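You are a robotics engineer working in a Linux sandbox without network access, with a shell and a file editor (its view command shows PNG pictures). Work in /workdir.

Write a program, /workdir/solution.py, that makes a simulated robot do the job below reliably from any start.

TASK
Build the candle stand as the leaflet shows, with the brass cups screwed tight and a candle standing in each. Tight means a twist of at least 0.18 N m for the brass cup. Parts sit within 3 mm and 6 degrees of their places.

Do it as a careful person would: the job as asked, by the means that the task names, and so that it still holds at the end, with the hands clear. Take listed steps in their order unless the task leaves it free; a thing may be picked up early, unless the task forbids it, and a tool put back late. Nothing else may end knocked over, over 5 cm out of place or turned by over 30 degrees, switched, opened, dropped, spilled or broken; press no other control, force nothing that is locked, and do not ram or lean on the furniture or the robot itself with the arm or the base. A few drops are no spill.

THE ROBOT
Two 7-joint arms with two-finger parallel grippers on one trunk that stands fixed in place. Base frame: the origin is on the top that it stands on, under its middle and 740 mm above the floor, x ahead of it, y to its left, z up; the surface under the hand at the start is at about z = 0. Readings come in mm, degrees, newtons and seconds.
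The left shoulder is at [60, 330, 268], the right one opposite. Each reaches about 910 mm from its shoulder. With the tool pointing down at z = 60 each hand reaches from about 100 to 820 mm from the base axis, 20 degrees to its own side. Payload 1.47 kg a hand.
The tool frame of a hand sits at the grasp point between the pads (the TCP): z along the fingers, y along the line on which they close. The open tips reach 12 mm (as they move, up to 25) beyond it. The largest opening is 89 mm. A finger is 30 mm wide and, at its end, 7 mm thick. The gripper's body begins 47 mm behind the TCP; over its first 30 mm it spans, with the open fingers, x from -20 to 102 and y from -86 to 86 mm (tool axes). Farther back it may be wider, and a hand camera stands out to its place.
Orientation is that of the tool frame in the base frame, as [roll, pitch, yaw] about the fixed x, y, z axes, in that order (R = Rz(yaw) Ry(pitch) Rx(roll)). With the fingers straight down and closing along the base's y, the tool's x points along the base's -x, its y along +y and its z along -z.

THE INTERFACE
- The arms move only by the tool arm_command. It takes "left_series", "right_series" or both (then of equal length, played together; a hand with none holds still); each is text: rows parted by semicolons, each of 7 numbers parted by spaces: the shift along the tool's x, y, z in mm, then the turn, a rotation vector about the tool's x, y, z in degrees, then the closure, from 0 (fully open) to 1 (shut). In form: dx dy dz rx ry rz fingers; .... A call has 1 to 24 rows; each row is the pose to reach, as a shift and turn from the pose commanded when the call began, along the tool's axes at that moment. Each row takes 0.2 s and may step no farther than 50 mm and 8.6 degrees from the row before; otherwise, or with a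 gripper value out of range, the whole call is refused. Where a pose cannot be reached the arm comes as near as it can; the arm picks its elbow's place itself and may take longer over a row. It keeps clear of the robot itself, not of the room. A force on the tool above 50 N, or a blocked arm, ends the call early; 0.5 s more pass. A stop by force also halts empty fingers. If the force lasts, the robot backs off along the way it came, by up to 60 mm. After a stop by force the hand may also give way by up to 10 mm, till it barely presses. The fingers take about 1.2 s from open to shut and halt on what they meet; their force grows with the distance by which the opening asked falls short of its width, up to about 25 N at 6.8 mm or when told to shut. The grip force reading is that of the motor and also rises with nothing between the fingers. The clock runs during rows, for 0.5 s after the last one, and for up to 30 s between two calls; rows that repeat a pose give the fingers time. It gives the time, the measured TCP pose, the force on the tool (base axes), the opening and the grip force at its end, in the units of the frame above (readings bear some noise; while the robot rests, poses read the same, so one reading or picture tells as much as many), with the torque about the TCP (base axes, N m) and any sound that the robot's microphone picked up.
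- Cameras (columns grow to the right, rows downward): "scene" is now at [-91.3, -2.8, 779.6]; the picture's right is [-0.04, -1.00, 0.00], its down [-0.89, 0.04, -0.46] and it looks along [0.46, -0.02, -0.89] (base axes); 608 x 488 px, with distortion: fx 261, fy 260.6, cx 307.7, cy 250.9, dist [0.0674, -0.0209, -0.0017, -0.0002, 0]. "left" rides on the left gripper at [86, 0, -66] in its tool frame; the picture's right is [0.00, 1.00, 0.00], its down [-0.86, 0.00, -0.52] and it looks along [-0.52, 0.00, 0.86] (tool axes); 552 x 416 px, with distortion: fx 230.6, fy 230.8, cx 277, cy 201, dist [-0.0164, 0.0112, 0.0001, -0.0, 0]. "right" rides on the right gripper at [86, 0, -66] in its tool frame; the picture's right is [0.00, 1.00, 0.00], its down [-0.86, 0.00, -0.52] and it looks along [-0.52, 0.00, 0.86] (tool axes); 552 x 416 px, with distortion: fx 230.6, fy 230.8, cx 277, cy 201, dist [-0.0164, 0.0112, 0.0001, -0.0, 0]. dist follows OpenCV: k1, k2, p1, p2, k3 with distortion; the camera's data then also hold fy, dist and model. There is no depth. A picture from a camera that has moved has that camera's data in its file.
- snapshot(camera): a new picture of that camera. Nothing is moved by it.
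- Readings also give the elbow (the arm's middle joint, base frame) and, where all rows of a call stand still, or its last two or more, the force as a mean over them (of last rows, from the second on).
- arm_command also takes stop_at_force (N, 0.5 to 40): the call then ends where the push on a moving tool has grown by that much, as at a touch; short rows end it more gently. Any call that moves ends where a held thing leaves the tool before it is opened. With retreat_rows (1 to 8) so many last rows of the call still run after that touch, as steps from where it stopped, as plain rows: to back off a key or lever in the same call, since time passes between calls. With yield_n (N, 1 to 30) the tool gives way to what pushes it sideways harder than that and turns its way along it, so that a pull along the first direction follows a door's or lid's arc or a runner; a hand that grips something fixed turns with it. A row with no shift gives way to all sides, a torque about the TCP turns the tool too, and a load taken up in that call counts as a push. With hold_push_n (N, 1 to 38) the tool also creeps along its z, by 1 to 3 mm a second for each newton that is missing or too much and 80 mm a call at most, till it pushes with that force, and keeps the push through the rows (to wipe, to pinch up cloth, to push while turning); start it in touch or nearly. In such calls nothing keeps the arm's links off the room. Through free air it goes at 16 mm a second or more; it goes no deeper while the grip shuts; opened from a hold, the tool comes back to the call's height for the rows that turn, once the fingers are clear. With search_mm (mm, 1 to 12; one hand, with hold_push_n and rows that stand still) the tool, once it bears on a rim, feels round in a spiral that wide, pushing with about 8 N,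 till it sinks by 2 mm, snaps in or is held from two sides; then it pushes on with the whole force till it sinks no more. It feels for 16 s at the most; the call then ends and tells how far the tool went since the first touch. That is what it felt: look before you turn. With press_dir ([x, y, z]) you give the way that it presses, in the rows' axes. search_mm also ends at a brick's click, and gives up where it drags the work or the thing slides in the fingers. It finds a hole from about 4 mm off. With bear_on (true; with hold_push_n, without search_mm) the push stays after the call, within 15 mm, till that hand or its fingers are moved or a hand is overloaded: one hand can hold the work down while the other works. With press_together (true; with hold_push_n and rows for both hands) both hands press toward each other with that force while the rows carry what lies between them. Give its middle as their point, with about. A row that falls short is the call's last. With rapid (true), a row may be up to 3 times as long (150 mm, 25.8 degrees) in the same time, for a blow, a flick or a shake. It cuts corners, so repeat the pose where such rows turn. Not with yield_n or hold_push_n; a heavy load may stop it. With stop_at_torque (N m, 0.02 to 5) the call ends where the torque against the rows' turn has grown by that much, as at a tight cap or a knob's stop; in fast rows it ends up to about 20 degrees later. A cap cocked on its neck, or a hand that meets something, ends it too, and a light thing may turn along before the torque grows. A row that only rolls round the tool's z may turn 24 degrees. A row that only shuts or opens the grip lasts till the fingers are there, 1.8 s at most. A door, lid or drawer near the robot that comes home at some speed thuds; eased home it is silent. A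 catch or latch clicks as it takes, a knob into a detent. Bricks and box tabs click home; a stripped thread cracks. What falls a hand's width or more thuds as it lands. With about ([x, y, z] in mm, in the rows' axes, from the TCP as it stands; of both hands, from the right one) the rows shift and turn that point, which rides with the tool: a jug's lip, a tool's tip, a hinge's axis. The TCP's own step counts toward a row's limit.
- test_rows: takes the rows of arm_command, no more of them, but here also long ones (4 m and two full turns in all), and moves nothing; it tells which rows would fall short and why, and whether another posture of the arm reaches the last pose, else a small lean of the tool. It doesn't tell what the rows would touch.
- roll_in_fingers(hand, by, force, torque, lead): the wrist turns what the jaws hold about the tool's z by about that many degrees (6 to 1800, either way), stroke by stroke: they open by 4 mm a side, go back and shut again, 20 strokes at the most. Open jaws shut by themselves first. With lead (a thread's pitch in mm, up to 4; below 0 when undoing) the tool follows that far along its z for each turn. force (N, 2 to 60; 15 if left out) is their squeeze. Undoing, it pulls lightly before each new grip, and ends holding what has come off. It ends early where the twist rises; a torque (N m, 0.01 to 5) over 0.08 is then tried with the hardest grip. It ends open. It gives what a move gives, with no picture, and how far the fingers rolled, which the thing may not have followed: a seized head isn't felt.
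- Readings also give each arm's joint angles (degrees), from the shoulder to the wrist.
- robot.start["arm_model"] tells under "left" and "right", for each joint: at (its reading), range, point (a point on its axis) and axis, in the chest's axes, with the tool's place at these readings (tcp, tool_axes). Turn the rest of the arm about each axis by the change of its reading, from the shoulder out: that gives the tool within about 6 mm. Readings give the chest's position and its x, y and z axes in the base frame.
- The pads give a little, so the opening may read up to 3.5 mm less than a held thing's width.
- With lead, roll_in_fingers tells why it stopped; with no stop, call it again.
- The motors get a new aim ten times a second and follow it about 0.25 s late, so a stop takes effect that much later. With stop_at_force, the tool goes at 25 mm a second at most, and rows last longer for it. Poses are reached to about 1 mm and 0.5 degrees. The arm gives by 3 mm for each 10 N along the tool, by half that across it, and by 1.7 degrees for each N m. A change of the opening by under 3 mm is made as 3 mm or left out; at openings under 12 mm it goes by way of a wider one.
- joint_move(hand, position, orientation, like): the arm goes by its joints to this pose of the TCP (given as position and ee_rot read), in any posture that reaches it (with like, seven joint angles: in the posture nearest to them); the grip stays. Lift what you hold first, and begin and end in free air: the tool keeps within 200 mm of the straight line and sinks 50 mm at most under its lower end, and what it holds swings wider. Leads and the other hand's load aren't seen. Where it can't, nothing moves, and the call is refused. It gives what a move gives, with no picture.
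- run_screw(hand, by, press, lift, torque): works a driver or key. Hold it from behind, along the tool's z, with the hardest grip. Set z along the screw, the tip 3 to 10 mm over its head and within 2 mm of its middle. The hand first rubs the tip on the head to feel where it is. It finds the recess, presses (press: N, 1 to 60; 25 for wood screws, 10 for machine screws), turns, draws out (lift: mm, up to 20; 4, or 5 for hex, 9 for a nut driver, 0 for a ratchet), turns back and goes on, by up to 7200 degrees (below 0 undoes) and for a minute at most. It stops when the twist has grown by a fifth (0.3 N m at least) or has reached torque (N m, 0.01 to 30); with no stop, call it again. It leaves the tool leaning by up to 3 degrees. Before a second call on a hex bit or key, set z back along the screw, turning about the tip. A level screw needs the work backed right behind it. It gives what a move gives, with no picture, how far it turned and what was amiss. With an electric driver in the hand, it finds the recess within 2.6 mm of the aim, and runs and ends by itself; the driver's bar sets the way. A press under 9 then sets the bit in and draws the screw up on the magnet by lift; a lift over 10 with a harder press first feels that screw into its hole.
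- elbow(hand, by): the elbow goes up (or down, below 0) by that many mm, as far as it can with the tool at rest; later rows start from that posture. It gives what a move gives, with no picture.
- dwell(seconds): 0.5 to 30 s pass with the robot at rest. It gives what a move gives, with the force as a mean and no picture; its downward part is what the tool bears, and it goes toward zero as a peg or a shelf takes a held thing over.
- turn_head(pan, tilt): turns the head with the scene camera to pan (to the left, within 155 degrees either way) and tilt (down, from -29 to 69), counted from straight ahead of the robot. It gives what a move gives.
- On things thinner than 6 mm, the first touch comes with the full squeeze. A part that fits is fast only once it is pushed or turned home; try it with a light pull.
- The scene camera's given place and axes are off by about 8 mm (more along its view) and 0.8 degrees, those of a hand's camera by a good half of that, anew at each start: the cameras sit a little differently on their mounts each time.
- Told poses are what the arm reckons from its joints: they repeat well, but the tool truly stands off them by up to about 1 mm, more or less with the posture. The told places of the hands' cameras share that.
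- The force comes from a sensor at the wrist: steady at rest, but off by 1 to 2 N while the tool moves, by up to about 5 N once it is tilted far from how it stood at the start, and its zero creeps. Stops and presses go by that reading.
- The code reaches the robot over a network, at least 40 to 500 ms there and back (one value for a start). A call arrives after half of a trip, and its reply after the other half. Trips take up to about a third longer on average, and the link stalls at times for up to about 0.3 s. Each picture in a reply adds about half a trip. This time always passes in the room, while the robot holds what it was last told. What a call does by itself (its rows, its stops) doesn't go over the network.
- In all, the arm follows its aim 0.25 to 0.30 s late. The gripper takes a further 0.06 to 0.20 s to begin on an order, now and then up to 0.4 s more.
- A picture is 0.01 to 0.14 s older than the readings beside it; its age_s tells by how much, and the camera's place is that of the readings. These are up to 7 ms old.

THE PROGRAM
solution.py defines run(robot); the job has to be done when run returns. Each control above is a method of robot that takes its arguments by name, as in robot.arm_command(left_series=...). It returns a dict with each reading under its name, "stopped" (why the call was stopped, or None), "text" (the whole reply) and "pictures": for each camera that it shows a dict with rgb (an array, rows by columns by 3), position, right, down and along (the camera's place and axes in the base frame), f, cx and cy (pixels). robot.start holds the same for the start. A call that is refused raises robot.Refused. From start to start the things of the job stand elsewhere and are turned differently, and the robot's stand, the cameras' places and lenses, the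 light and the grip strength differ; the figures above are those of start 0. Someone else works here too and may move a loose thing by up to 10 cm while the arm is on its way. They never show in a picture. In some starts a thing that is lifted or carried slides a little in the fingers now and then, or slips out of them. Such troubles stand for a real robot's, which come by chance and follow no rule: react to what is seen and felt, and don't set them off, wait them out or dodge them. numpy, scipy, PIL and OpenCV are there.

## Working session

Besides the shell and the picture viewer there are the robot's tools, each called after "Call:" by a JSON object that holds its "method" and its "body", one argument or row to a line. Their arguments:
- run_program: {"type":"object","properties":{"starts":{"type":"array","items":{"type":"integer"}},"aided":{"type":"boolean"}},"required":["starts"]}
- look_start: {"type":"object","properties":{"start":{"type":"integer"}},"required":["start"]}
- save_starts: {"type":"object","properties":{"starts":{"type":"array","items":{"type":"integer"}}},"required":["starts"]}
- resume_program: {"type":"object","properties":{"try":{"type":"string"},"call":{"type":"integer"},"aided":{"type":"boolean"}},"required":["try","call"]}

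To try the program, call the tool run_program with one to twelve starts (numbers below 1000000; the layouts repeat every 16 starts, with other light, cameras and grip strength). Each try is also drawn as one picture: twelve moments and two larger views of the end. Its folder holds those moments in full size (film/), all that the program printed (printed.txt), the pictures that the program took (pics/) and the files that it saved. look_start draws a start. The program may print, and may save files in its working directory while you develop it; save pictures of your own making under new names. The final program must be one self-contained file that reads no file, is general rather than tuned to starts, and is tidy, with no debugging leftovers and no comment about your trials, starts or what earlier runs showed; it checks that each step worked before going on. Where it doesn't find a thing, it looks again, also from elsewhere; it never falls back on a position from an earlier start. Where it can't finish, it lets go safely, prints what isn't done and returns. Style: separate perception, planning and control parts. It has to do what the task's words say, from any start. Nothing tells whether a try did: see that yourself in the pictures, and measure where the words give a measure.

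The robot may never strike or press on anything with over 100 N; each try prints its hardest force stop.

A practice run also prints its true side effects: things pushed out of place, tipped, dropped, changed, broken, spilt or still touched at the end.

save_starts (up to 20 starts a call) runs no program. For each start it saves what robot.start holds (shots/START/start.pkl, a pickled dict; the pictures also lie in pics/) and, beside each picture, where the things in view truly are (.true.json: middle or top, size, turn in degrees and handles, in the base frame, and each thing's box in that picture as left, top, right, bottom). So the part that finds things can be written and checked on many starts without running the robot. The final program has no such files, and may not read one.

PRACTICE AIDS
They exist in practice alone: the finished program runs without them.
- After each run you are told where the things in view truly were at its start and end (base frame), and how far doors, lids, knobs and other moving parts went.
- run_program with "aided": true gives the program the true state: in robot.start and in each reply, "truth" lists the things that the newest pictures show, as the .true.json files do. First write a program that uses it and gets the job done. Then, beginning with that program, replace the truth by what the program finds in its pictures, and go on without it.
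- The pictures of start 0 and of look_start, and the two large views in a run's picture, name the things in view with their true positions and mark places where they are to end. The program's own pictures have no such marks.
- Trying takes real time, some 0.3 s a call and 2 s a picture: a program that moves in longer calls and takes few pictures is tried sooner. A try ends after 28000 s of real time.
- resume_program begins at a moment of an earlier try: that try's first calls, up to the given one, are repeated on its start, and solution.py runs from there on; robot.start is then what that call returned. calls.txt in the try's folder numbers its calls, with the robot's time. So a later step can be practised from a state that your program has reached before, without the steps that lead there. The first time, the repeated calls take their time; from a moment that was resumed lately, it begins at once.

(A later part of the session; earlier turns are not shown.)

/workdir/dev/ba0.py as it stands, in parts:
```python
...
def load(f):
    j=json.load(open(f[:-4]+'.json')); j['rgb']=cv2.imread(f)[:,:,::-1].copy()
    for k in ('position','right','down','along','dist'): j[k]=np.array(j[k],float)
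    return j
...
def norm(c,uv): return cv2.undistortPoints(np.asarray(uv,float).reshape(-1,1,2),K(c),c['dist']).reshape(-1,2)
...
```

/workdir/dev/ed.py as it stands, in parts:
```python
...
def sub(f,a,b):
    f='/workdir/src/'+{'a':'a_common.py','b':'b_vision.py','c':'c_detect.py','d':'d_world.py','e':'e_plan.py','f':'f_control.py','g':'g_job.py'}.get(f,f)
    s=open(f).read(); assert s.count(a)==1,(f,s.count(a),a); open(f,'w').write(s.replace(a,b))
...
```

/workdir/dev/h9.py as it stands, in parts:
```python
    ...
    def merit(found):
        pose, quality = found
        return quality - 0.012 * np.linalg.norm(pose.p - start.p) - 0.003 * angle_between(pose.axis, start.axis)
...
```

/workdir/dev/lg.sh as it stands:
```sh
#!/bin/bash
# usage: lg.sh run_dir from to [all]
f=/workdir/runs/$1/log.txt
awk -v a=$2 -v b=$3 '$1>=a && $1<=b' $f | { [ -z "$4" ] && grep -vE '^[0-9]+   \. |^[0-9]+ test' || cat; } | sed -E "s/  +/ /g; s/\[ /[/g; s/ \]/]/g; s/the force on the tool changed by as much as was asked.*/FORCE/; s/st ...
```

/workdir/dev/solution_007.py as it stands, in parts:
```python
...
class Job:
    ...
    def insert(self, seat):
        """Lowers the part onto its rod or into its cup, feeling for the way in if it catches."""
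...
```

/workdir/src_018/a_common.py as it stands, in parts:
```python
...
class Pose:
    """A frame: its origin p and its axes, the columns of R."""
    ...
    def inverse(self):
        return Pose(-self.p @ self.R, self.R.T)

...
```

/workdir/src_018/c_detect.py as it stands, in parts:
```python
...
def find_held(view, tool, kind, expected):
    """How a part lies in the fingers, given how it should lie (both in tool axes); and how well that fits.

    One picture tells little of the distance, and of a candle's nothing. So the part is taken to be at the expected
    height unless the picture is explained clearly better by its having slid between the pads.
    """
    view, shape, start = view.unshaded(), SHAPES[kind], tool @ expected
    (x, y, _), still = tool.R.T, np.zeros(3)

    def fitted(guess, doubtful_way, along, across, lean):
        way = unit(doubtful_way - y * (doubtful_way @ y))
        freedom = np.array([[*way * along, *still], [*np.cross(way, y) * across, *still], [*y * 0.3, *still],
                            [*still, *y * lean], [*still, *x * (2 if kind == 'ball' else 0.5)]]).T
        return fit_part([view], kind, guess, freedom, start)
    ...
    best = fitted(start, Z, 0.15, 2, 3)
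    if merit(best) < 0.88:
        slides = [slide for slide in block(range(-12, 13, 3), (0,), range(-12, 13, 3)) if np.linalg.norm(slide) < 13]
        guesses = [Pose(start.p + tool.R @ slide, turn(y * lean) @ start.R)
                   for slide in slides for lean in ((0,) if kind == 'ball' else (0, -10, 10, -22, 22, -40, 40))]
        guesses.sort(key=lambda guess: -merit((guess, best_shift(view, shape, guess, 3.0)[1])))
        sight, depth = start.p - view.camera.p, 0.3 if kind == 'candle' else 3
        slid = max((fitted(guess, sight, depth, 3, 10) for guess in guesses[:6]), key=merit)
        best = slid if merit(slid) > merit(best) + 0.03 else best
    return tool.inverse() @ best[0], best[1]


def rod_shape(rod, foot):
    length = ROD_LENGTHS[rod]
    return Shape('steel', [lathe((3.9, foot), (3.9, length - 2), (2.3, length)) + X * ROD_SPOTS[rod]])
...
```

```bash
cd /workdir/dev; cat h9a.txt h9b.txt | tail -5; cat > h10.py <<'EOF'
import pickle,numpy as np
np.set_printoptions(precision=1,suppress=True,linewidth=200)
O=pickle.load(open('h9_013.pkl','rb'))+pickle.load(open('h9_016.pkl','rb'))
print(len(O))
for run,n,kind,exp,true,b,sl,R in O:
    taken=sl[3]>b[3]+0.03
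    if taken or np.linalg.norm((true-exp)[[0,2]])>3.5:
        print(run,n,kind,'true',(true-exp)[[0,2]],'near',(b[0]-exp)[[0,2]],'%.2f'%b[3],'slid',(sl[0]-exp)[[0,2]],'%.0f %.2f'%(sl[1],sl[3]),'gain %.2f'%(sl[3]-b[3]),'T' if taken else '', 'err %.1f %.1f'%(np.linalg.norm((b[0]-true)[[0,2]]),np.linalg.norm((sl[0]-true)[[0,2]])))
EOF
python3 h10.py
```

```text
799
012_start0 17 knob true [ 0.5 -0.3] near [ 1. -0.] 0.60 slid [0.4 0.6] 1 0.76 gain 0.16 T err 0.6 1.0
012_start0 41 ball true [-0.4 -0.7] near [-1.6 -0.2] 0.75 slid [-0.3 -1.3] 1 0.86 gain 0.10 T err 1.2 0.6
012_start0 59 disc true [ 0.7 -1.1] near [ 2.8 -2.8] 0.55 slid [ 0.3 -0.6] 3 0.62 gain 0.07 T err 2.7 0.7
012_start13 79 cup true [ 0.6 -0.1] near [-0.9 -0.1] 0.85 slid [ 0.4 -1.2] 1 0.90 gain 0.05 T err 1.5 1.1
012_start14 31 knob true [0.1 0.7] near [0.4 0.1] 0.73 slid [-0.4  1. ] 1 0.77 gain 0.04 T err 0.7 0.5
012_start14 37 ball true [-0.1 -1.4] near [0.6 0.1] 0.61 slid [-0.5  1.1] 3 0.68 gain 0.07 T err 1.6 2.5
012_start14 43 ball true [ 0.4 -0.5] near [-0.1 -0.1] 0.76 slid [ 0.5 -0.7] 1 0.81 gain 0.05 T err 0.7 0.2
012_start14 61 disc true [ 0.2 -0.9] near [-0.1 -0.1] 0.81 slid [ 1.5 -1.6] 2 0.88 gain 0.07 T err 0.9 1.5
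012_start14 79 cup true [ 0.4 -0.1] near [-0.8 -0. ] 0.84 slid [ 0.1 -0.7] 0 0.88 gain 0.04 T err 1.1 0.7
012_start15 23 knob true [-2.2  0.7] near [0.4 0.2] 0.74 slid [-0.7  1.3] 1 0.87 gain 0.13 T err 2.6 1.7
012_start15 29 knob true [-2.   0.3] near [ 0.7 -0.2] 0.66 slid [-1.   1.4] 3 0.73 gain 0.07 T err 2.7 1.5
012_start15 35 ball true [-0.1 -0.7] near [0.6 0.1] 0.70 slid [-0.6  1.4] 0 0.77 gain 0.07 T err 1.1 2.2
012_start3 17 knob true [-1.1 -0.9] near [-0.6 -0.1] 0.74 slid [ 0.4 -1.4] 1 0.86 gain 0.12 T err 1.0 1.6
012_start3 49 disc true [-1. -2.] near [-1.  -0.2] 0.80 slid [ 0.8 -1.8] 2 0.91 gain 0.12 T err 1.9 1.8
012_start3 94 cup true [0.4 0.7] near [ 0.1 -0.1] 0.88 slid [ 1.2 -1. ] 1 0.94 gain 0.06 T err 0.9 1.9
012_start9 25 knob true [-0.6 -0.4] near [0.3 0.1] 0.82 slid [-0.   0.4] 0 0.85 gain 0.03 T err 0.9 0.9
012_start9 31 knob true [0.1 0.2] near [ 0.9 -0.7] 0.47 slid [-0.8  2.4] 4 0.75 gain 0.28 T err 1.2 2.3
012_start9 38 ball true [-0.2 -0.3] near [0.1 0.1] 0.78 slid [-0.6  1. ] 1 0.82 gain 0.04 T err 0.5 1.4
012_start9 63 ball true [-1.6 -0.2] near [-0.4  0.4] 0.82 slid [-1.   1.2] 0 0.89 gain 0.07 T err 1.4 1.5
012_start9 66 ball true [-1.9 -0.7] near [-1.   0.4] 0.56 slid [ 0.2 -1. ] 0 0.71 gain 0.15 T err 1.5 2.1
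012_start9 72 ball true [-1.8  1.2] near [2.2 0.1] 0.47 slid [-1.8  3.5] 1 0.74 gain 0.27 T err 4.1 2.2
012_start9 107 candle true [-0.5 -1. ] near [-1.  0.] 0.77 slid [-0.4 -0.4] 1 0.84 gain 0.07 T err 1.1 0.6
012_start9 113 candle true [-1.5 -0.4] near [-0.6 -0. ] 0.79 slid [-1.1 -1. ] 1 0.92 gain 0.13 T err 1.0 0.7
013_start17 25 knob true [ 0.8 -0.9] near [ 1.2 -0.1] 0.79 slid [ 2.4 -1.6] 1 0.90 gain 0.10 T err 0.8 1.8
013_start17 37 ball true [-1.1  0.5] near [0.4 0.2] 0.65 slid [-1.2  1.7] 0 0.83 gain 0.18 T err 1.6 1.2
013_start17 97 candle true [-0.9  0.1] near [-0.1  0. ] 0.65 slid [0. 0.] 1 0.85 gain 0.20 T err 0.8 0.9
013_start18 25 knob true [0.3 0.7] near [0.8 0.1] 0.74 slid [0.1 0.9] 0 0.80 gain 0.06 T err 0.7 0.4
013_start18 37 ball true [-0.7 -0.9] near [-0.1  0. ] 0.63 slid [-1.   1.1] 2 0.69 gain 0.05 T err 1.1 2.0
013_start18 55 ball true [-0.7  0.1] near [-1.6  1.3] 0.24 slid [-0.3  1.3] 0 0.43 gain 0.20 T err 1.5 1.3
013_start20 29 knob true [-0.7  1.1] near [1.  0.1] 0.68 slid [0.3 0.9] 2 0.72 gain 0.04 T err 2.0 1.1
013_start20 80 cup true [-0.  -0.2] near [-0.6 -0.1] 0.80 slid [ 1.7 -1.8] 0 0.94 gain 0.14 T err 0.5 2.4
013_start20 86 cup true [ 0.8 -0.4] near [-0.4 -0.1] 0.78 slid [ 1.9 -1.9] 0 0.93 gain 0.15 T err 1.3 1.9
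013_start20 92 candle true [-1.3 -1.2] near [-1.1 -0. ] 0.82 slid [-0.5 -0.5] 1 0.89 gain 0.07 T err 1.2 1.1
013_start21 27 knob true [-1.5 -0.7] near [ 1.  -0.1] 0.71 slid [ 1.9 -1. ] 2 0.76 gain 0.05 T err 2.5 3.4
013_start21 34 knob true [-1.1  0.5] near [ 0.5 -0. ] 0.71 slid [0.8 0.4] 7 0.81 gain 0.10 T err 1.7 1.9
013_start21 43 knob true [-2.1  0.9] near [-1.2  1.7] 0.60 slid [-0.2  1.2] 2 0.64 gain 0.04 T err 1.2 1.9
013_start21 51 knob true [-1.2  0.7] near [-2.6  2.8] 0.29 slid [0.1 1.5] 26 0.59 gain 0.30 T err 2.6 1.6
013_start22 25 knob true [-0.8  0.1] near [0.5 0.2] 0.79 slid [0.2 0.5] 1 0.83 gain 0.04 T err 1.4 1.1
013_start22 31 knob true [-0.8 -0.2] near [-0.2 -0.1] 0.72 slid [ 0.4 -0.7] 3 0.76 gain 0.03 T err 0.6 1.3
013_start22 43 ball true [-0.8 -0.1] near [0.5 0.1] 0.71 slid [-0.7  1.5] 1 0.80 gain 0.10 T err 1.3 1.7
013_start22 55 ball true [-1.6  0.5] near [ 0.8 -0.1] 0.55 slid [0.1 0.6] 0 0.60 gain 0.05 T err 2.5 1.7
013_start22 79 cup true [-1.2 -0. ] near [-0.7 -0.1] 0.79 slid [ 1.6 -1.6] 0 0.88 gain 0.10 T err 0.5 3.2
013_start23 17 knob true [0.5 0.3] near [1.  0.1] 0.70 slid [0.3 1. ] 0 0.77 gain 0.07 T err 0.5 0.7
013_start24 41 ball true [-1.   0.4] near [0.2 0.1] 0.55 slid [-1.3  1.7] 2 0.62 gain 0.08 T err 1.2 1.4
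013_start24 53 ball true [-0.7  0.8] near [ 1.3 -0.3] 0.44 slid [-0.3  1.8] 0 0.58 gain 0.14 T err 2.3 1.1
013_start27 23 knob true [-0.3 -0.3] near [0.6 0.1] 0.78 slid [-0.1  0.9] 1 0.82 gain 0.04 T err 1.0 1.2
013_start27 35 ball true [-1.2 -0.4] near [0.4 0.1] 0.74 slid [-0.7  1.1] 1 0.79 gain 0.04 T err 1.7 1.6
013_start27 53 ball true [-1.6  0.4] near [0.3 0.1] 0.53 slid [-1.6  2.3] 0 0.85 gain 0.32 T err 1.9 1.9
013_start27 80 cup true [1.6 0.8] near [ 0.3 -0.1] 0.78 slid [ 1.7 -1.2] 0 0.84 gain 0.06 T err 1.6 1.9
013_start27 98 candle true [-0.7 -1. ] near [-0.3  0. ] 0.68 slid [-1.1 -0.8] 1 0.80 gain 0.12 T err 1.1 0.4
013_start28 23 knob true [-1.5 -3. ] near [-1.4  0. ] 0.14 slid [-1.8 -2.4] 1 0.71 gain 0.57 T err 3.0 0.7
013_start28 29 knob true [ 0.1 -0.7] near [ 1.1 -0.5] 0.58 slid [0.2 0.9] 3 0.69 gain 0.11 T err 1.0 1.6
013_start28 58 ball true [0.6 0.6] near [0.8 0.1] 0.59 slid [-0.5  1.8] 1 0.80 gain 0.21 T err 0.6 1.6
013_start28 88 candle true [-0.6  1.9] near [-0.4  0. ] 0.68 slid [1.5 1.4] 3 0.80 gain 0.12 T err 1.8 2.1
013_start28 115 candle true [-2.  -0.9] near [-0.6 -0. ] 0.62 slid [-0.3 -0.3] 1 0.66 gain 0.04 T err 1.6 1.8
013_start28 124 candle true [-4.2  3.2] near [-2. -0.] 0.55 slid [1.  0.9] 4 0.73 gain 0.18 T err 3.9 5.7
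013_start29 25 knob true [-1.3 -0.8] near [-0.8 -0.1] 0.77 slid [-0.2 -0.8] 1 0.80 gain 0.03 T err 0.8 1.1
013_start29 31 knob true [-0.2 -0.2] near [-0.7  0. ] 0.65 slid [-0.3 -0.6] 0 0.69 gain 0.04 T err 0.6 0.4
013_start29 37 ball true [-0.7  0.3] near [0.2 0.1] 0.73 slid [-0.9  1. ] 1 0.80 gain 0.07 T err 0.9 0.8
013_start29 43 ball true [-1.7  0.1] near [0.2 0.1] 0.59 slid [-1.2  1.5] 1 0.71 gain 0.12 T err 1.9 1.5
013_start29 49 disc true [ 2.5 -8.4] near [-1.   0.1] 0.36 slid [ 3.2 -6.9] 0 0.88 gain 0.51 T err 9.2 1.7
013_start29 78 disc true [-0.9  0.2] near [ 2.6 -0.6] 0.78 slid [0.2 1.9] 2 0.91 gain 0.13 T err 3.6 2.0
013_start29 84 ball true [-1.4 -0.6] near [ 0.2 -0. ] 0.54 slid [-1.8  2.6] 1 0.73 gain 0.19 T err 1.7 3.3
013_start41 40 ball true [ 0.1 -0.5] near [0.5 0. ] 0.66 slid [-1.   1.5] 1 0.73 gain 0.07 T err 0.7 2.3
013_start41 67 disc true [-0.2 -0.9] near [ 1.1 -0.4] 0.84 slid [-0.5  1.5] 1 0.90 gain 0.05 T err 1.4 2.5
013_start41 85 cup true [ 1.2 -1.1] near [-0.2 -0.1] 0.75 slid [ 0.6 -1. ] 0 0.79 gain 0.04 T err 1.8 0.6
014_start18 38 ball true [-0.1 -0.1] near [0.7 0. ] 0.66 slid [0.  0.8] 1 0.70 gain 0.03 T err 0.9 0.9
014_start18 56 ball true [-0.9  0.5] near [-0.1  0.4] 0.66 slid [-0.8  1.3] 0 0.73 gain 0.07 T err 0.8 0.9
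014_start21 25 knob true [-1.5  1. ] near [0.2 0.2] 0.77 slid [-0.6  1. ] 1 0.84 gain 0.07 T err 1.9 0.9
014_start21 31 knob true [ 0.9 -2.8] near [ 1.8 -1.4] 0.59 slid [ 3.  -2.8] 2 0.71 gain 0.12 T err 1.7 2.1
014_start21 41 ball true [-0.6 -0.6] near [0.6 0.2] 0.71 slid [-0.6  1.4] 1 0.77 gain 0.05 T err 1.4 1.9
014_start21 61 ball true [-0.8  0.7] near [ 2.3 -0.3] 0.57 slid [-0.5  2.9] 6 0.73 gain 0.16 T err 3.2 2.2
014_start23 29 knob true [ 0.3 -0.1] near [ 1.7 -0.5] 0.56 slid [-0.3  1.6] 3 0.66 gain 0.10 T err 1.5 1.8
014_start28 29 knob true [ 0.2 -0.6] near [ 1.1 -0.5] 0.63 slid [0.6 0.3] 4 0.67 gain 0.04 T err 0.9 1.0
014_start28 66 ball true [-0.6  0.3] near [ 0.4 -0.1] 0.72 slid [-1.4  2.4] 0 0.76 gain 0.04 T err 1.1 2.2
014_start29 25 knob true [-0.7 -1. ] near [-1.2 -0.1] 0.70 slid [-0.2 -1.3] 0 0.80 gain 0.10 T err 1.0 0.6
014_start29 55 ball true [ 0.5 -1.1] near [0.4 0.1] 0.65 slid [-0.9  1.6] 2 0.74 gain 0.09 T err 1.2 3.1
014_start32 41 ball true [-1.  -1.9] near [-1.8 -0.1] 0.75 slid [-0.8 -0.9] 7 0.81 gain 0.05 T err 2.0 1.1
014_start32 59 disc true [ 0.9 -0.4] near [ 2.3 -2.2] 0.59 slid [ 0.2 -0.8] 8 0.63 gain 0.04 T err 2.3 0.8
014_start33 25 knob true [ 1.1 -0.2] near [ 0.7 -0.1] 0.75 slid [ 1.8 -1.2] 0 0.81 gain 0.05 T err 0.4 1.2
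014_start33 37 ball true [-0.5 -0.3] near [0.8 0.2] 0.72 slid [-0.9  1.6] 1 0.82 gain 0.10 T err 1.4 1.9
014_start33 43 ball true [ 0.7 -0.3] near [ 0.4 -0.1] 0.77 slid [ 1.3 -1. ] 1 0.82 gain 0.06 T err 0.4 0.9
014_start33 61 disc true [-1.4 -0. ] near [ 1.1 -0.3] 0.74 slid [0.7 0.2] 1 0.80 gain 0.06 T err 2.6 2.1
014_start35 41 ball true [ 0.2 -0.6] near [0.3 0.1] 0.87 slid [-0.3  0.8] 0 0.91 gain 0.03 T err 0.7 1.5
014_start35 59 disc true [-0.4  2. ] near [-2.9  4.2] 0.70 slid [-1.5  3.2] 1 0.81 gain 0.11 T err 3.3 1.6
014_start38 43 ball true [ 0.4 -0.2] near [1.3 0.1] 0.64 slid [-0.1  1.9] 1 0.76 gain 0.12 T err 1.0 2.1
014_start38 61 disc true [ 0.3 -0.6] near [ 0.2 -0.1] 0.84 slid [ 1.7 -1.6] 1 0.87 gain 0.03 T err 0.6 1.7
014_start38 73 cup true [ 0.8 -1.5] near [-1.  -0.1] 0.73 slid [-0.2 -1. ] 1 0.82 gain 0.09 T err 2.3 1.1
014_start38 79 cup true [-0.7  0.4] near [-0.7 -0.1] 0.81 slid [-0.2 -0.5] 1 0.85 gain 0.03 T err 0.5 1.0
014_start43 35 ball true [ 0.3 -0.6] near [-0.3  0.1] 0.69 slid [-1.4  1.3] 2 0.74 gain 0.06 T err 0.9 2.5
014_start46 39 ball true [ 0.  -0.4] near [0.6 0. ] 0.70 slid [-0.1  0.6] 1 0.75 gain 0.05 T err 0.7 1.0
014_start46 46 ball true [-1.7  0.2] near [-0.3  0.1] 0.66 slid [-2.1  2.1] 2 0.76 gain 0.10 T err 1.3 2.0
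014_start46 94 candle true [-0.7  0.2] near [0.9 0. ] 0.80 slid [0.4 0.4] 1 0.83 gain 0.03 T err 1.6 1.2
014_start47 35 ball true [-0.7 -1.3] near [-0.1  0. ] 0.65 slid [-1.4  1.5] 2 0.72 gain 0.07 T err 1.4 2.9
016_start21 22 knob true [-2.9 -4.1] near [-1.9 -0. ] 0.13 slid [-1.6 -4.4] 3 0.64 gain 0.51 T err 4.2 1.3
016_start21 40 knob true [-0.8 -0.7] near [ 0.1 -0.2] 0.79 slid [ 0.8 -0.8] 1 0.82 gain 0.03 T err 1.1 1.6
016_start21 61 disc true [-0.4 -0.1] near [ 2.  -0.4] 0.88 slid [0.6 1. ] 1 0.96 gain 0.08 T err 2.4 1.5
016_start21 67 ball true [-1.  -1.5] near [-1.2  0.1] 0.55 slid [ 0.6 -2. ] 1 0.73 gain 0.18 T err 1.6 1.7
016_start43 47 knob true [ 2.  -2.7] near [0.8 0.1] 0.84 slid [ 1.8 -1.5] 2 0.90 gain 0.06 T err 3.0 1.2
016_start43 50 knob true [0.3 0.7] near [-2.2  3.1] 0.66 slid [0.1 1.8] 5 0.73 gain 0.06 T err 3.5 1.2
016_start43 90 ball true [-1.5  0.1] near [-1.2  0.7] 0.48 slid [-0.7 -0.3] 0 0.56 gain 0.08 T err 0.7 1.0
016_start48 32 knob true [ 1.  -1.8] near [-0.  -0.1] 0.65 slid [ 1.1 -1.4] 1 0.71 gain 0.07 T err 2.0 0.4
016_start48 50 ball true [-0.1 -0.6] near [-0.7 -0.1] 0.88 slid [ 0.1 -0.9] 1 0.92 gain 0.05 T err 0.8 0.3
016_start48 64 ball true [0.1 0.5] near [-0.4  0.4] -0.07 slid [-0.8  3.5] 0 0.18 gain 0.25 T err 0.6 3.1
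016_start48 70 disc true [ 0.8 -1. ] near [ 0.6 -1.2] 0.77 slid [-0.5 -0.2] 0 0.81 gain 0.04 T err 0.3 1.5
016_start49 37 knob true [-0.4 -3.9] near [-3.1 -0.1] 0.35 slid [-0.8 -2.7] 2 0.71 gain 0.36 T err 4.6 1.3
016_start49 43 knob true [-0.2  0.2] near [-0.4  0.1] 0.70 slid [-1.3  1.2] 0 0.80 gain 0.10 T err 0.2 1.5
016_start49 49 knob true [ 1.1 -4. ] near [-0.4 -0.2] 0.55 slid [ 1.3 -1.8] 1 0.78 gain 0.23 T err 4.1 2.1
016_start49 52 knob true [ 0.1 -1.6] near [ 1.3 -2.1] 0.49 slid [-1.2 -0.4] 2 0.74 gain 0.25 T err 1.3 1.8
016_start49 71 ball true [ 0.5 -0.5] near [1.1 0.1] 0.64 slid [-0.6  1.6] 1 0.76 gain 0.11 T err 0.8 2.3
016_start49 77 ball true [-0.6 -0.4] near [-0.1 -0.1] 0.80 slid [ 0.8 -1. ] 1 0.87 gain 0.08 T err 0.6 1.5
016_start49 141 candle true [-0.8  1.8] near [2.4 0.1] 0.64 slid [1.2 1.2] 1 0.71 gain 0.07 T err 3.7 2.1
016_start50 29 knob true [-0.4 -0. ] near [-0.1 -0.1] 0.84 slid [ 0.3 -0.5] 1 0.88 gain 0.03 T err 0.3 0.9
016_start50 66 ball true [-0.9  0.7] near [ 1.1 -0.5] 0.62 slid [0.4 0.6] 0 0.74 gain 0.12 T err 2.3 1.4
016_start51 17 knob true [-1.3 -0.4] near [-0.9 -0.1] 0.74 slid [ 0.4 -1.6] 1 0.87 gain 0.13 T err 0.6 2.0
016_start51 44 knob true [ 0.3 -1.6] near [-0.4  0. ] 0.74 slid [ 1.1 -1.4] 4 0.96 gain 0.22 T err 1.8 0.8
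016_start51 47 knob true [-0.5 -0.3] near [ 0.6 -0.1] 0.86 slid [ 1.3 -1. ] 0 0.92 gain 0.06 T err 1.1 2.0
016_start51 50 knob true [-0.1  0.5] near [ 1.1 -0. ] 0.84 slid [ 1.9 -1. ] 1 0.89 gain 0.05 T err 1.3 2.5
016_start51 53 knob true [-1.1 -0.5] near [ 0.5 -0.1] 0.82 slid [ 1.5 -1.2] 1 0.91 gain 0.09 T err 1.7 2.7
016_start51 56 knob true [-0.1 -0.1] near [ 1. -0.] 0.77 slid [ 2.1 -1.2] 1 0.88 gain 0.11 T err 1.2 2.5
016_start51 59 knob true [-0.4  0. ] near [ 0.2 -0.1] 0.74 slid [ 1.5 -1.7] 1 0.92 gain 0.18 T err 0.5 2.6
016_start51 62 knob true [-0.7  0.1] near [ 0.4 -0. ] 0.82 slid [ 1.1 -1. ] 1 0.93 gain 0.11 T err 1.1 2.1
016_start51 65 knob true [-0.9 -0.1] near [ 0.1 -0.1] 0.83 slid [ 1.1 -1.3] 1 0.93 gain 0.10 T err 1.0 2.3
016_start51 68 knob true [ 0.8 -0. ] near [-0.1  0.1] 0.55 slid [ 2.8 -1.5] 1 0.89 gain 0.34 T err 0.9 2.5
016_start51 71 knob true [-0.8  0.2] near [ 0.2 -0.1] 0.76 slid [ 1.4 -1.6] 1 0.91 gain 0.15 T err 1.1 2.8
016_start51 74 knob true [-0.4 -0.2] near [ 0.4 -0. ] 0.78 slid [ 1.6 -1.6] 0 0.87 gain 0.09 T err 0.8 2.4
016_start51 77 knob true [-0.5 -0.5] near [ 0.5 -0. ] 0.79 slid [ 1.7 -1.5] 0 0.89 gain 0.10 T err 1.0 2.3
016_start51 80 knob true [0.3 0.2] near [1.5 0. ] 0.76 slid [ 2.7 -1.3] 1 0.88 gain 0.12 T err 1.2 2.8
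016_start51 83 knob true [-0.8  0.1] near [ 0.1 -0.1] 0.77 slid [ 1.1 -1.4] 1 0.90 gain 0.13 T err 0.9 2.4
016_start51 86 knob true [-0.9 -1.1] near [ 0.2 -0.1] 0.75 slid [ 1.5 -1.5] 1 0.90 gain 0.15 T err 1.5 2.5
016_start51 89 knob true [-0.6  0.4] near [ 0.3 -0. ] 0.79 slid [ 1.3 -1.2] 1 0.90 gain 0.10 T err 1.0 2.5
016_start51 92 knob true [-0.9 -0.4] near [-0.  -0.1] 0.73 slid [ 1.2 -1.6] 1 0.89 gain 0.16 T err 0.9 2.5
016_start51 95 knob true [-0.3 -0.4] near [ 0.6 -0. ] 0.74 slid [ 1.8 -1.7] 1 0.90 gain 0.16 T err 1.0 2.5
016_start51 98 knob true [-1.3  0.1] near [-0.  -0.1] 0.78 slid [ 1.2 -1.5] 1 0.91 gain 0.13 T err 1.3 2.9
016_start51 101 knob true [-0.8 -0.5] near [-0.1 -0.1] 0.73 slid [ 1.4 -1.9] 1 0.88 gain 0.15 T err 0.8 2.6
016_start51 104 knob true [-0.8 -0.2] near [ 0.2 -0.1] 0.78 slid [ 1.2 -1.4] 1 0.91 gain 0.13 T err 1.0 2.3
016_start51 107 knob true [-1.  -0.4] near [ 0.5 -0.1] 0.83 slid [ 1.4 -1.1] 1 0.91 gain 0.08 T err 1.6 2.5
016_start51 110 knob true [ 0.1 -0.7] near [ 0.8 -0. ] 0.77 slid [ 2.  -1.5] 1 0.89 gain 0.12 T err 1.1 2.1
016_start51 113 knob true [-0.4 -0.6] near [ 0.8 -0. ] 0.79 slid [ 1.8 -1.1] 1 0.90 gain 0.10 T err 1.4 2.2
016_start51 116 knob true [-0.9  0.1] near [ 1.1 -0. ] 0.82 slid [ 1.8 -1. ] 1 0.90 gain 0.08 T err 2.0 3.0
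016_start51 119 knob true [ 0.  -0.2] near [ 0.4 -0.1] 0.76 slid [ 1.6 -1.5] 1 0.91 gain 0.14 T err 0.4 2.1
016_start51 122 knob true [-0.3 -0.1] near [ 0.7 -0. ] 0.77 slid [ 1.3 -0.9] 1 0.95 gain 0.18 T err 1.0 1.8
016_start51 125 knob true [-0.2 -0.7] near [ 0.8 -0. ] 0.81 slid [ 2.  -1.4] 1 0.90 gain 0.09 T err 1.2 2.2
016_start51 128 knob true [ 1.  -0.2] near [ 1.3 -0. ] 0.73 slid [ 2.6 -1.7] 1 0.89 gain 0.16 T err 0.3 2.3
016_start51 131 knob true [-0.3 -0.9] near [ 0.3 -0. ] 0.76 slid [ 1.6 -1.6] 1 0.87 gain 0.10 T err 1.1 2.0
016_start51 134 knob true [-0.6 -0.9] near [ 0.4 -0.1] 0.77 slid [ 1.6 -1.5] 1 0.89 gain 0.12 T err 1.3 2.3
016_start51 137 knob true [ 0.3 -0.2] near [1.1 0. ] 0.80 slid [ 2.3 -1.5] 1 0.89 gain 0.08 T err 0.8 2.4
016_start51 140 knob true [-0.4 -0.4] near [0.6 0. ] 0.84 slid [ 1.7 -1.7] 1 0.89 gain 0.06 T err 1.1 2.5
016_start51 143 knob true [-0.3 -0.8] near [ 0.6 -0.1] 0.78 slid [ 1.8 -1.5] 1 0.92 gain 0.14 T err 1.1 2.2
016_start51 146 knob true [-0.9  0.1] near [ 0.6 -0.1] 0.77 slid [ 1.8 -1.5] 1 0.91 gain 0.14 T err 1.5 3.1
016_start51 149 knob true [-0.8  0. ] near [ 1. -0.] 0.82 slid [ 1.8 -1.1] 1 0.89 gain 0.07 T err 1.7 2.8
016_start51 152 knob true [-0.7 -0. ] near [ 0.4 -0. ] 0.70 slid [ 1.9 -1.7] 1 0.88 gain 0.18 T err 1.1 3.1
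016_start51 155 knob true [-0.6 -0.3] near [ 0.6 -0. ] 0.82 slid [ 1.7 -1.3] 1 0.90 gain 0.09 T err 1.2 2.5
016_start51 158 knob true [-0.4 -0.5] near [ 0.8 -0. ] 0.82 slid [ 1.8 -1.2] 0 0.88 gain 0.07 T err 1.3 2.3
016_start51 161 knob true [ 0.2 -0. ] near [ 1.5 -0. ] 0.81 slid [ 2.4 -1.1] 1 0.90 gain 0.09 T err 1.3 2.5
016_start52 26 knob true [ 0.8 -1.1] near [-0.6 -0.1] 0.74 slid [ 0.2 -1.1] 1 0.78 gain 0.04 T err 1.7 0.6
016_start54 28 knob true [-0.8  0.3] near [-0.1  0.1] 0.79 slid [-0.7  0.8] 0 0.83 gain 0.04 T err 0.7 0.5
016_start54 46 ball true [-0.4 -0.1] near [0.3 0.1] 0.67 slid [-1.2  1.8] 2 0.78 gain 0.11 T err 0.7 2.1
016_start54 61 ball true [-0.8 -0.1] near [ 1.1 -0.4] 0.51 slid [0.4 0.4] 0 0.55 gain 0.04 T err 2.0 1.4
016_start54 67 disc true [ 0.3 -2.3] near [-0.4 -0.1] 0.76 slid [ 2.3 -2.7] 1 0.93 gain 0.17 T err 2.4 2.1
016_start54 124 candle true [-0.2  0.3] near [-2.4  2. ] 0.85 slid [2.4 2.1] 3 0.92 gain 0.08 T err 2.7 3.1
016_start55 47 knob true [-1.6  0.7] near [ 1.4 -0.7] 0.78 slid [0.3 1.7] 0 0.90 gain 0.12 T err 3.3 2.1
016_start55 57 ball true [ 0.  -0.9] near [-1.6  0.2] 0.56 slid [-1.6  0.1] 2 0.70 gain 0.13 T err 1.9 1.8
016_start55 75 ball true [1.3 0.1] near [ 0.6 -0.1] 0.28 slid [1.3 0.4] 0 0.54 gain 0.25 T err 0.8 0.3
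016_start55 84 disc true [ 0.2 -0.2] near [-0.8 -0.1] 0.84 slid [ 0.6 -1.4] 1 0.91 gain 0.07 T err 1.0 1.2
016_start55 93 cup true [1.3 0.5] near [-0.8 -0.1] 0.79 slid [ 0.5 -1.2] 0 0.84 gain 0.05 T err 2.2 1.9
016_start56 35 knob true [ 0.2 -0.1] near [-2.2  3.2] 0.47 slid [1.7 0.7] 2 0.74 gain 0.27 T err 4.1 1.7
016_start56 56 ball true [-1.1  0.3] near [0.1 0.1] 0.63 slid [-1.4  1.7] 1 0.71 gain 0.07 T err 1.2 1.5
016_start56 62 ball true [-1.2  0.4] near [0.9 0. ] 0.60 slid [0.2 0.8] 1 0.66 gain 0.06 T err 2.2 1.4
016_start56 68 disc true [-2.2  1.1] near [ 0.5 -0.1] 0.72 slid [-1.1  1.5] 1 0.76 gain 0.04 T err 2.9 1.2
016_start58 40 ball true [-1.4  0.4] near [0.4 0.1] 0.62 slid [-0.9  1.5] 1 0.76 gain 0.13 T err 1.9 1.2
016_start58 49 ball true [-1.  -0.2] near [ 1.1 -0.2] 0.74 slid [0.2 1. ] 0 0.80 gain 0.06 T err 2.1 1.6
016_start58 62 ball true [-1.7 -1.1] near [-0.8  1. ] 0.56 slid [-2.3  2.2] 0 0.67 gain 0.11 T err 2.3 3.3
016_start58 71 ball true [-2.1 -0.1] near [ 0.2 -0.1] 0.36 slid [-0.8  1.2] 0 0.39 gain 0.03 T err 2.3 1.8
016_start58 77 disc true [-2.2  0.9] near [ 1.1 -0.5] 0.72 slid [-1.2  2.1] 1 0.76 gain 0.04 T err 3.6 1.6
016_start58 104 candle true [-0.3 -0.5] near [1.2 0. ] 0.88 slid [0.6 0.6] 1 0.91 gain 0.03 T err 1.7 1.5
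016_start60 19 knob true [-0.7 -0.3] near [0.5 0.1] 0.73 slid [-0.1  0.7] 1 0.79 gain 0.05 T err 1.2 1.1
016_start60 54 ball true [ 0.1 -1. ] near [-0.6 -0.2] 0.86 slid [ 0.2 -1. ] 1 0.92 gain 0.06 T err 1.1 0.1
016_start60 81 ball true [-1.5  0.7] near [ 0.4 -0.1] 0.68 slid [-2.5  3.2] 0 0.74 gain 0.07 T err 2.1 2.7
016_start60 87 disc true [-1.1  0.1] near [ 2.2 -0.5] 0.57 slid [0.6 1.1] 1 0.71 gain 0.14 T err 3.4 2.0
016_start60 116 cup true [-2.7 -3.7] near [-3.3  2.5] 0.22 slid [-1.4 -3.8] 40 0.77 gain 0.56 T err 6.2 1.3
017_start64 23 knob true [-0.2 -0.1] near [0.8 0.1] 0.74 slid [0.7 0.5] 7 0.80 gain 0.06 T err 1.0 1.0
017_start64 56 ball true [ 0.5 -0.8] near [-0.5 -0.2] 0.88 slid [ 0.3 -1. ] 1 0.94 gain 0.06 T err 1.1 0.3
017_start64 80 cup true [-0.8  0.5] near [0.9 0.1] 0.82 slid [-0.3  1. ] 0 0.87 gain 0.05 T err 1.7 0.7
017_start64 86 cup true [-0.8 -0.1] near [0.4 0.1] 0.79 slid [-0.4  0.6] 0 0.83 gain 0.04 T err 1.2 0.8
017_start64 110 candle true [0.7 2.4] near [2.5 0.1] 0.83 slid [1.3 1.2] 2 0.88 gain 0.05 T err 2.9 1.3
017_start66 29 knob true [ 1.5 -0.6] near [ 0.2 -0.1] 0.83 slid [ 1.2 -1.2] 2 0.91 gain 0.08 T err 1.4 0.7
017_start66 53 ball true [ 0.8 -0.9] near [-0.1 -0.3] 0.59 slid [ 0.6 -1.4] 0 0.75 gain 0.15 T err 1.1 0.5
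017_start67 23 knob true [-0.5 -0.2] near [-0.3 -0.1] 0.68 slid [ 0.5 -1.1] 1 0.72 gain 0.04 T err 0.3 1.4
017_start67 67 cup true [-0.4  3. ] near [2.5 0.1] 0.65 slid [0. 2.] 0 0.86 gain 0.22 T err 4.1 1.1
017_start67 91 candle true [0.9 2.4] near [-0.  0.] 0.64 slid [2.2 2.1] 2 0.75 gain 0.11 T err 2.5 1.3
017_start68 29 knob true [-1.7  0.7] near [0.1 0.1] 0.68 slid [-0.3  0.6] 3 0.72 gain 0.03 T err 1.9 1.4
017_start68 61 disc true [-1.4 -2.3] near [-0.9  0.1] 0.72 slid [ 0.9 -1.5] 0 0.83 gain 0.11 T err 2.5 2.4
017_start69 31 knob true [ 0.4 -3.2] near [ 1.5 -1.4] 0.56 slid [ 1.7 -3.1] 7 0.81 gain 0.25 T err 2.1 1.4
017_start69 34 knob true [ 1.3 -1.8] near [ 1.4 -1.8] 0.58 slid [-2.2 -0.1] 1 0.79 gain 0.21 T err 0.2 3.9
017_start69 54 ball true [-1.3 -0.2] near [-0.1  0.1] 0.68 slid [-1.1  1.2] 2 0.73 gain 0.05 T err 1.2 1.4
017_start69 78 disc true [-2.3  1.5] near [ 1.3 -0.5] 0.73 slid [-0.7  1.6] 0 0.80 gain 0.07 T err 4.2 1.6
017_start69 96 cup true [1.2 0.5] near [ 0.2 -0. ] 0.82 slid [ 1.  -0.6] 0 0.85 gain 0.03 T err 1.1 1.0
017_start70 31 knob true [-0.1 -0.8] near [-0.8  0.1] 0.56 slid [ 0.3 -1.5] 1 0.63 gain 0.07 T err 1.1 0.8
017_start70 55 ball true [-0.2  0.4] near [ 1.5 -0.5] 0.56 slid [0.3 0.7] 0 0.63 gain 0.07 T err 1.9 0.6
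017_start70 82 cup true [ 0.1 -0.2] near [-1.4 -0.1] 0.78 slid [-0.3 -0.9] 0 0.84 gain 0.06 T err 1.4 0.8
017_start71 65 cup true [ 1.3 -0.5] near [-0.4 -0.1] 0.84 slid [ 1.  -1.2] 0 0.89 gain 0.05 T err 1.7 0.8
017_start72 41 ball true [-1.7  0.3] near [-0.6  0.1] 0.75 slid [-1.8  1.1] 1 0.80 gain 0.05 T err 1.1 0.8
017_start73 31 knob true [-1.5  1.1] near [0.  0.1] 0.41 slid [0.1 1.3] 3 0.64 gain 0.24 T err 1.8 1.5
017_start73 37 ball true [ 0.5 -0.1] near [1.6 0.1] 0.73 slid [0.9 0.7] 1 0.76 gain 0.04 T err 1.1 0.9
017_start73 43 ball true [-0.9  0.2] near [-0.2 -0.1] 0.60 slid [ 1.2 -1.4] 0 0.69 gain 0.09 T err 0.8 2.7
017_start73 55 ball true [-1.   1.1] near [-0.   0.2] 0.74 slid [-0.9  1.2] 0 0.81 gain 0.07 T err 1.4 0.1
017_start73 65 disc true [-1.2  1.1] near [ 1.4 -0.5] 0.70 slid [-0.3  1.4] 1 0.73 gain 0.04 T err 3.0 0.9
017_start73 90 candle true [-1.1 -1.1] near [-2.2 -0. ] 0.79 slid [-1.1 -0.9] 0 0.82 gain 0.03 T err 1.6 0.2
017_start73 96 candle true [-1.  -0.3] near [-1.2 -0. ] 0.84 slid [-0.6 -0.5] 0 0.88 gain 0.04 T err 0.4 0.5
017_start74 37 ball true [-0.9 -0.3] near [0.5 0. ] 0.73 slid [0.  0.5] 1 0.76 gain 0.03 T err 1.3 1.2
017_start74 61 disc true [-1.7  1.4] near [ 1.  -0.5] 0.77 slid [-0.4  1.3] 1 0.80 gain 0.03 T err 3.2 1.3
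017_start75 17 knob true [-0.5 -0.3] near [-0.3 -0.1] 0.74 slid [ 0.7 -1.3] 1 0.82 gain 0.08 T err 0.3 1.5
017_start75 29 knob true [-1.1 -2.1] near [-1.7  0.1] 0.59 slid [ 0.  -2.3] 3 0.65 gain 0.07 T err 2.3 1.2
017_start75 55 ball true [-0.7  1. ] near [-1.3  1.4] 0.55 slid [-1.2  1.6] 0 0.62 gain 0.07 T err 0.7 0.8
017_start75 58 ball true [-1.5  0.2] near [-1.6  2. ] 0.42 slid [-2.5  2.5] 27 0.46 gain 0.03 T err 1.8 2.5
019_start78 37 ball true [ 0.1 -0.1] near [0.5 0.1] 0.87 slid [-0.2  0.8] 0 0.90 gain 0.03 T err 0.4 0.9
019_start78 85 candle true [-0.5 -0.3] near [-0.2  0. ] 0.79 slid [-0.1 -0. ] 1 0.82 gain 0.03 T err 0.5 0.5
019_start79 17 knob true [-1.1 -1.9] near [-1.7 -0.1] 0.62 slid [ 0.3 -2.7] 1 0.85 gain 0.23 T err 1.9 1.7
019_start79 23 knob true [-1.2  0.5] near [0.3 0. ] 0.54 slid [-1.6  2.2] 1 0.65 gain 0.11 T err 1.6 1.8
019_start79 29 knob true [-0.8  0.4] near [ 1.3 -0.5] 0.42 slid [-1.8  2.7] 4 0.61 gain 0.18 T err 2.4 2.4
019_start79 35 ball true [-0.4 -1.1] near [-0.1  0.1] 0.66 slid [-2.8  3.2] 3 0.76 gain 0.10 T err 1.3 5.0
019_start79 41 ball true [0.1 0.5] near [ 0.4 -0.1] 0.78 slid [ 1.3 -0.9] 1 0.82 gain 0.05 T err 0.7 1.8
019_start79 65 cup true [ 1.2 -0.9] near [-1.  -0.1] 0.71 slid [ 2.  -2.3] 0 0.90 gain 0.20 T err 2.3 1.7
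019_start79 70 cup true [0.9 0. ] near [-1.3 -0.1] 0.78 slid [ 1.4 -2.1] 0 0.94 gain 0.16 T err 2.2 2.2
019_start79 76 cup true [0.4 0.2] near [-1.1 -0.1] 0.76 slid [ 1.5 -2. ] 0 0.92 gain 0.16 T err 1.6 2.4
019_start79 81 cup true [0.4 0.8] near [-0.9 -0.1] 0.77 slid [ 1.  -1.5] 0 0.90 gain 0.13 T err 1.6 2.4
019_start79 87 cup true [0.9 0.6] near [-0.1 -0.1] 0.80 slid [ 2.2 -1.8] 0 0.84 gain 0.03 T err 1.2 2.7
019_start79 97 cup true [1.1 0.3] near [-0.4 -0.1] 0.78 slid [ 1.7 -1.7] 0 0.81 gain 0.03 T err 1.6 2.1
019_start79 102 cup true [ 0.5 -0.4] near [-0.9 -0.1] 0.77 slid [ 1.7 -2. ] 0 0.81 gain 0.03 T err 1.4 2.0
019_start79 107 cup true [ 1.7 -0.5] near [-0.2 -0.1] 0.73 slid [ 2.4 -2.1] 0 0.80 gain 0.07 T err 1.9 1.8
019_start79 113 cup true [0.5 0.5] near [-0.8 -0.1] 0.76 slid [ 1.5 -1.9] 0 0.81 gain 0.05 T err 1.5 2.6
019_start79 119 cup true [0.7 0.2] near [-0.7 -0.1] 0.76 slid [ 1.7 -1.9] 1 0.92 gain 0.16 T err 1.4 2.4
019_start87 31 knob true [ 0.  -0.5] near [ 1.1 -0.3] 0.72 slid [0.2 0.5] 0 0.76 gain 0.04 T err 1.1 1.0
019_start87 67 cup true [1.7 0.1] near [ 0.2 -0.1] 0.82 slid [ 1.4 -1.1] 0 0.85 gain 0.03 T err 1.5 1.3
```

```bash
cd /workdir; W=240 dev/lg.sh 019_start79 352 368 all | cut -c1-240; echo; W=240 dev/lg.sh 019_start79 596 603 all | cut -c1-240
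```

```text
352 . 227 joint r [315.9, -123.5, 230.2] w 28.1 F [0.8, 0.2, -1.0] q [39 -28 0 143 0 65 -6] 
352 test every row is in reach
352 pic 65 r base[316, -26, 83] y-90 T0 knob[316, -126, 54] y-29 T0 ball[316, -126, 89] y19 T0 cup[317, -124, 207] y59 T0
352 held cup [1.2 -0.3 21.8] [2. -0.3 -2.3] pitch 0.1/0.3 q 0.94 at [316.6 -122.4 208.4] w 28.1 28.1
352 track [0.3 0.6 0.] [0. -0.5 0.] sup 0.69 0.97 rod [316.4 -124.1 37.]
354 . 229 arm_c r [316.3, -125.1, 181.5] w 28.1 F [0.7, -0.1, -1.0] q [39 -25 0 149 0 56 -7] 
354 pic 66 r base[316, -26, 83] y-90 T0 knob[316, -126, 54] y-29 T0 ball[316, -126, 89] y19 T0 cup[316, -125, 158] y59 T0
354 held cup [0.8 -0.8 21.7] [-0.4 -0.5 -0.] pitch 0.3/0.4 q 0.98 at [316.2 -123.8 159.8] w 28.1 28.1
354 track [-0.3 0.3 0.] [-0.1 -0.7 0.] sup 0.62 0.93 rod [316.1 -124.5 37.]
355 . 231 arm_c r [316.4, -125.6, 159.1] w 28.1 F [0.6, -0.2, -1.0] q [39 -23 0 151 0 51 -7] {force: 3}
358 . 232 arm_c r [316.2, -126.0, 152.3] w 28.1 F [0.5, -0.1, 0.1] q [39 -22 0 152 0 50 -7] {force: 3} row 9: FORCE
358 caught at 3.4
361 . 233 arm_c r [316.1, -126.0, 152.3] w 28.1 F [1.4, 0.1, 0.3] q [39 -22 0 152 0 50 -7] {hold_push_n: 3, yield_n: 2}
361 caught at 3.4
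364 . 234 arm_c r [316.5, -126.3, 152.4] w 28.1 F [-6.0, -0.1, 10.1] q [39 -22 0 152 0 50 -8] {hold_push_n: 3, yield_n: 2}
364 engage 3.3
365 . 235 arm_c r [316.0, -127.0, 152.3] w 28.1 F [0.2, 3.0, -4.2] q [38 -22 0 152 0 50 -7] 
365 SETBACK the right hand did not get through (None)
366 . 236 arm_c r [316.4, -127.3, 221.5] w 28.1 F [0.5, 0.0, -1.3] q [38 -28 0 144 0 63 -7] 
366 pic 67 r base[316, -27, 83] y-90 T0 knob[316, -127, 54] y-29 T0 ball[316, -128, 89] y19 T0 cup[317, -128, 198] y60 T0
366 held cup [1.3 -0.6 21.7] [-2.7 0.3 3.3] pitch 0.4/0.3 q 0.97 at [316.9 -126. 199.8] w 28.1 28.1

596 . 372 arm_c r [313.1, 64.9, 152.5] w 28.8 F [1.2, 0.3, 0.0] q [47 5 10 124 -1 51 -1] {hold_push_n: 3, yield_n: 2}
596 caught at 3.1
600 . 373 arm_c r [311.0, 65.0, 152.4] w 28.8 F [-3.3, -1.3, 5.7] q [47 5 10 124 -1 51 -1] {hold_push_n: 3, yield_n: 2}
600 engage 3.2
601 . 374 arm_c r [311.4, 64.5, 154.3] w 28.8 F [-0.7, 1.4, -1.0] q [47 5 10 124 -1 51 -2] 
601 SETBACK the right hand did not get through (None)
602 . 375 arm_c r [313.0, 63.1, 221.9] w 28.8 F [0.5, 0.1, -1.3] q [46 0 11 118 0 62 -2] 
602 SETBACK the right hand did not get through (None)
602 pic 89 r base[312, -35, 83] y-90 T0 ball[312, 66, 89] y-95 T0 knob[313, 65, 54] y128 T0 cup[314, 64, 198] y-87 T0
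602 held cup [2.4 -0.7 21.3] [-2.8 -0.5 2.9] pitch 0.2/0.6 q 0.88 at [313.5 65.5 200.6] w 28.8 28.8
```

```bash
cd /workdir; python3 - <<'EOF'
import sys; sys.path.insert(0,'/workdir/dev')
from ed import *
sub('c','''    height unless the picture is explained clearly better by its having slid between the pads.
    """''','''    height unless the picture is explained clearly better by its having slid between the pads. A cup's short way down
    to its thread is judged by that height, so there a slight rise, which is no way to slide, is not believed.
    """''')
sub('c','''        best = slid if merit(slid) > merit(best) + 0.03 else best
    return tool.inverse() @ best[0], best[1]
''','''        best = slid if merit(slid) > merit(best) + 0.03 else best
    pose, quality = best
    if kind == 'cup' and 0 < pose.p[2] - start.p[2] < 4:
        pose = Pose([*pose.p[:2], start.p[2]], pose.R)
    return tool.inverse() @ pose, quality
''')
EOF
python3 dev/build.py; grep -n "def can_seat" -A10 src/e_plan.py
```

```text
2463 lines
439:def can_seat(kind, grip):
440-    """Whether a part can go to its seat with this grip; a cup must lie on the tool's axis to be screwed."""
441-    if kind == 'cup':
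442-        return pitch_of(grip) < 4 and abs(grip.p[0]) < 2.5
443-    return is_steep(grip) and abs(grip.axis[1]) < 0.35
444-
445-
446-def hang_of(kind):
447-    return 100.0 if kind == 'candle' else 45.0
448-
449-
```

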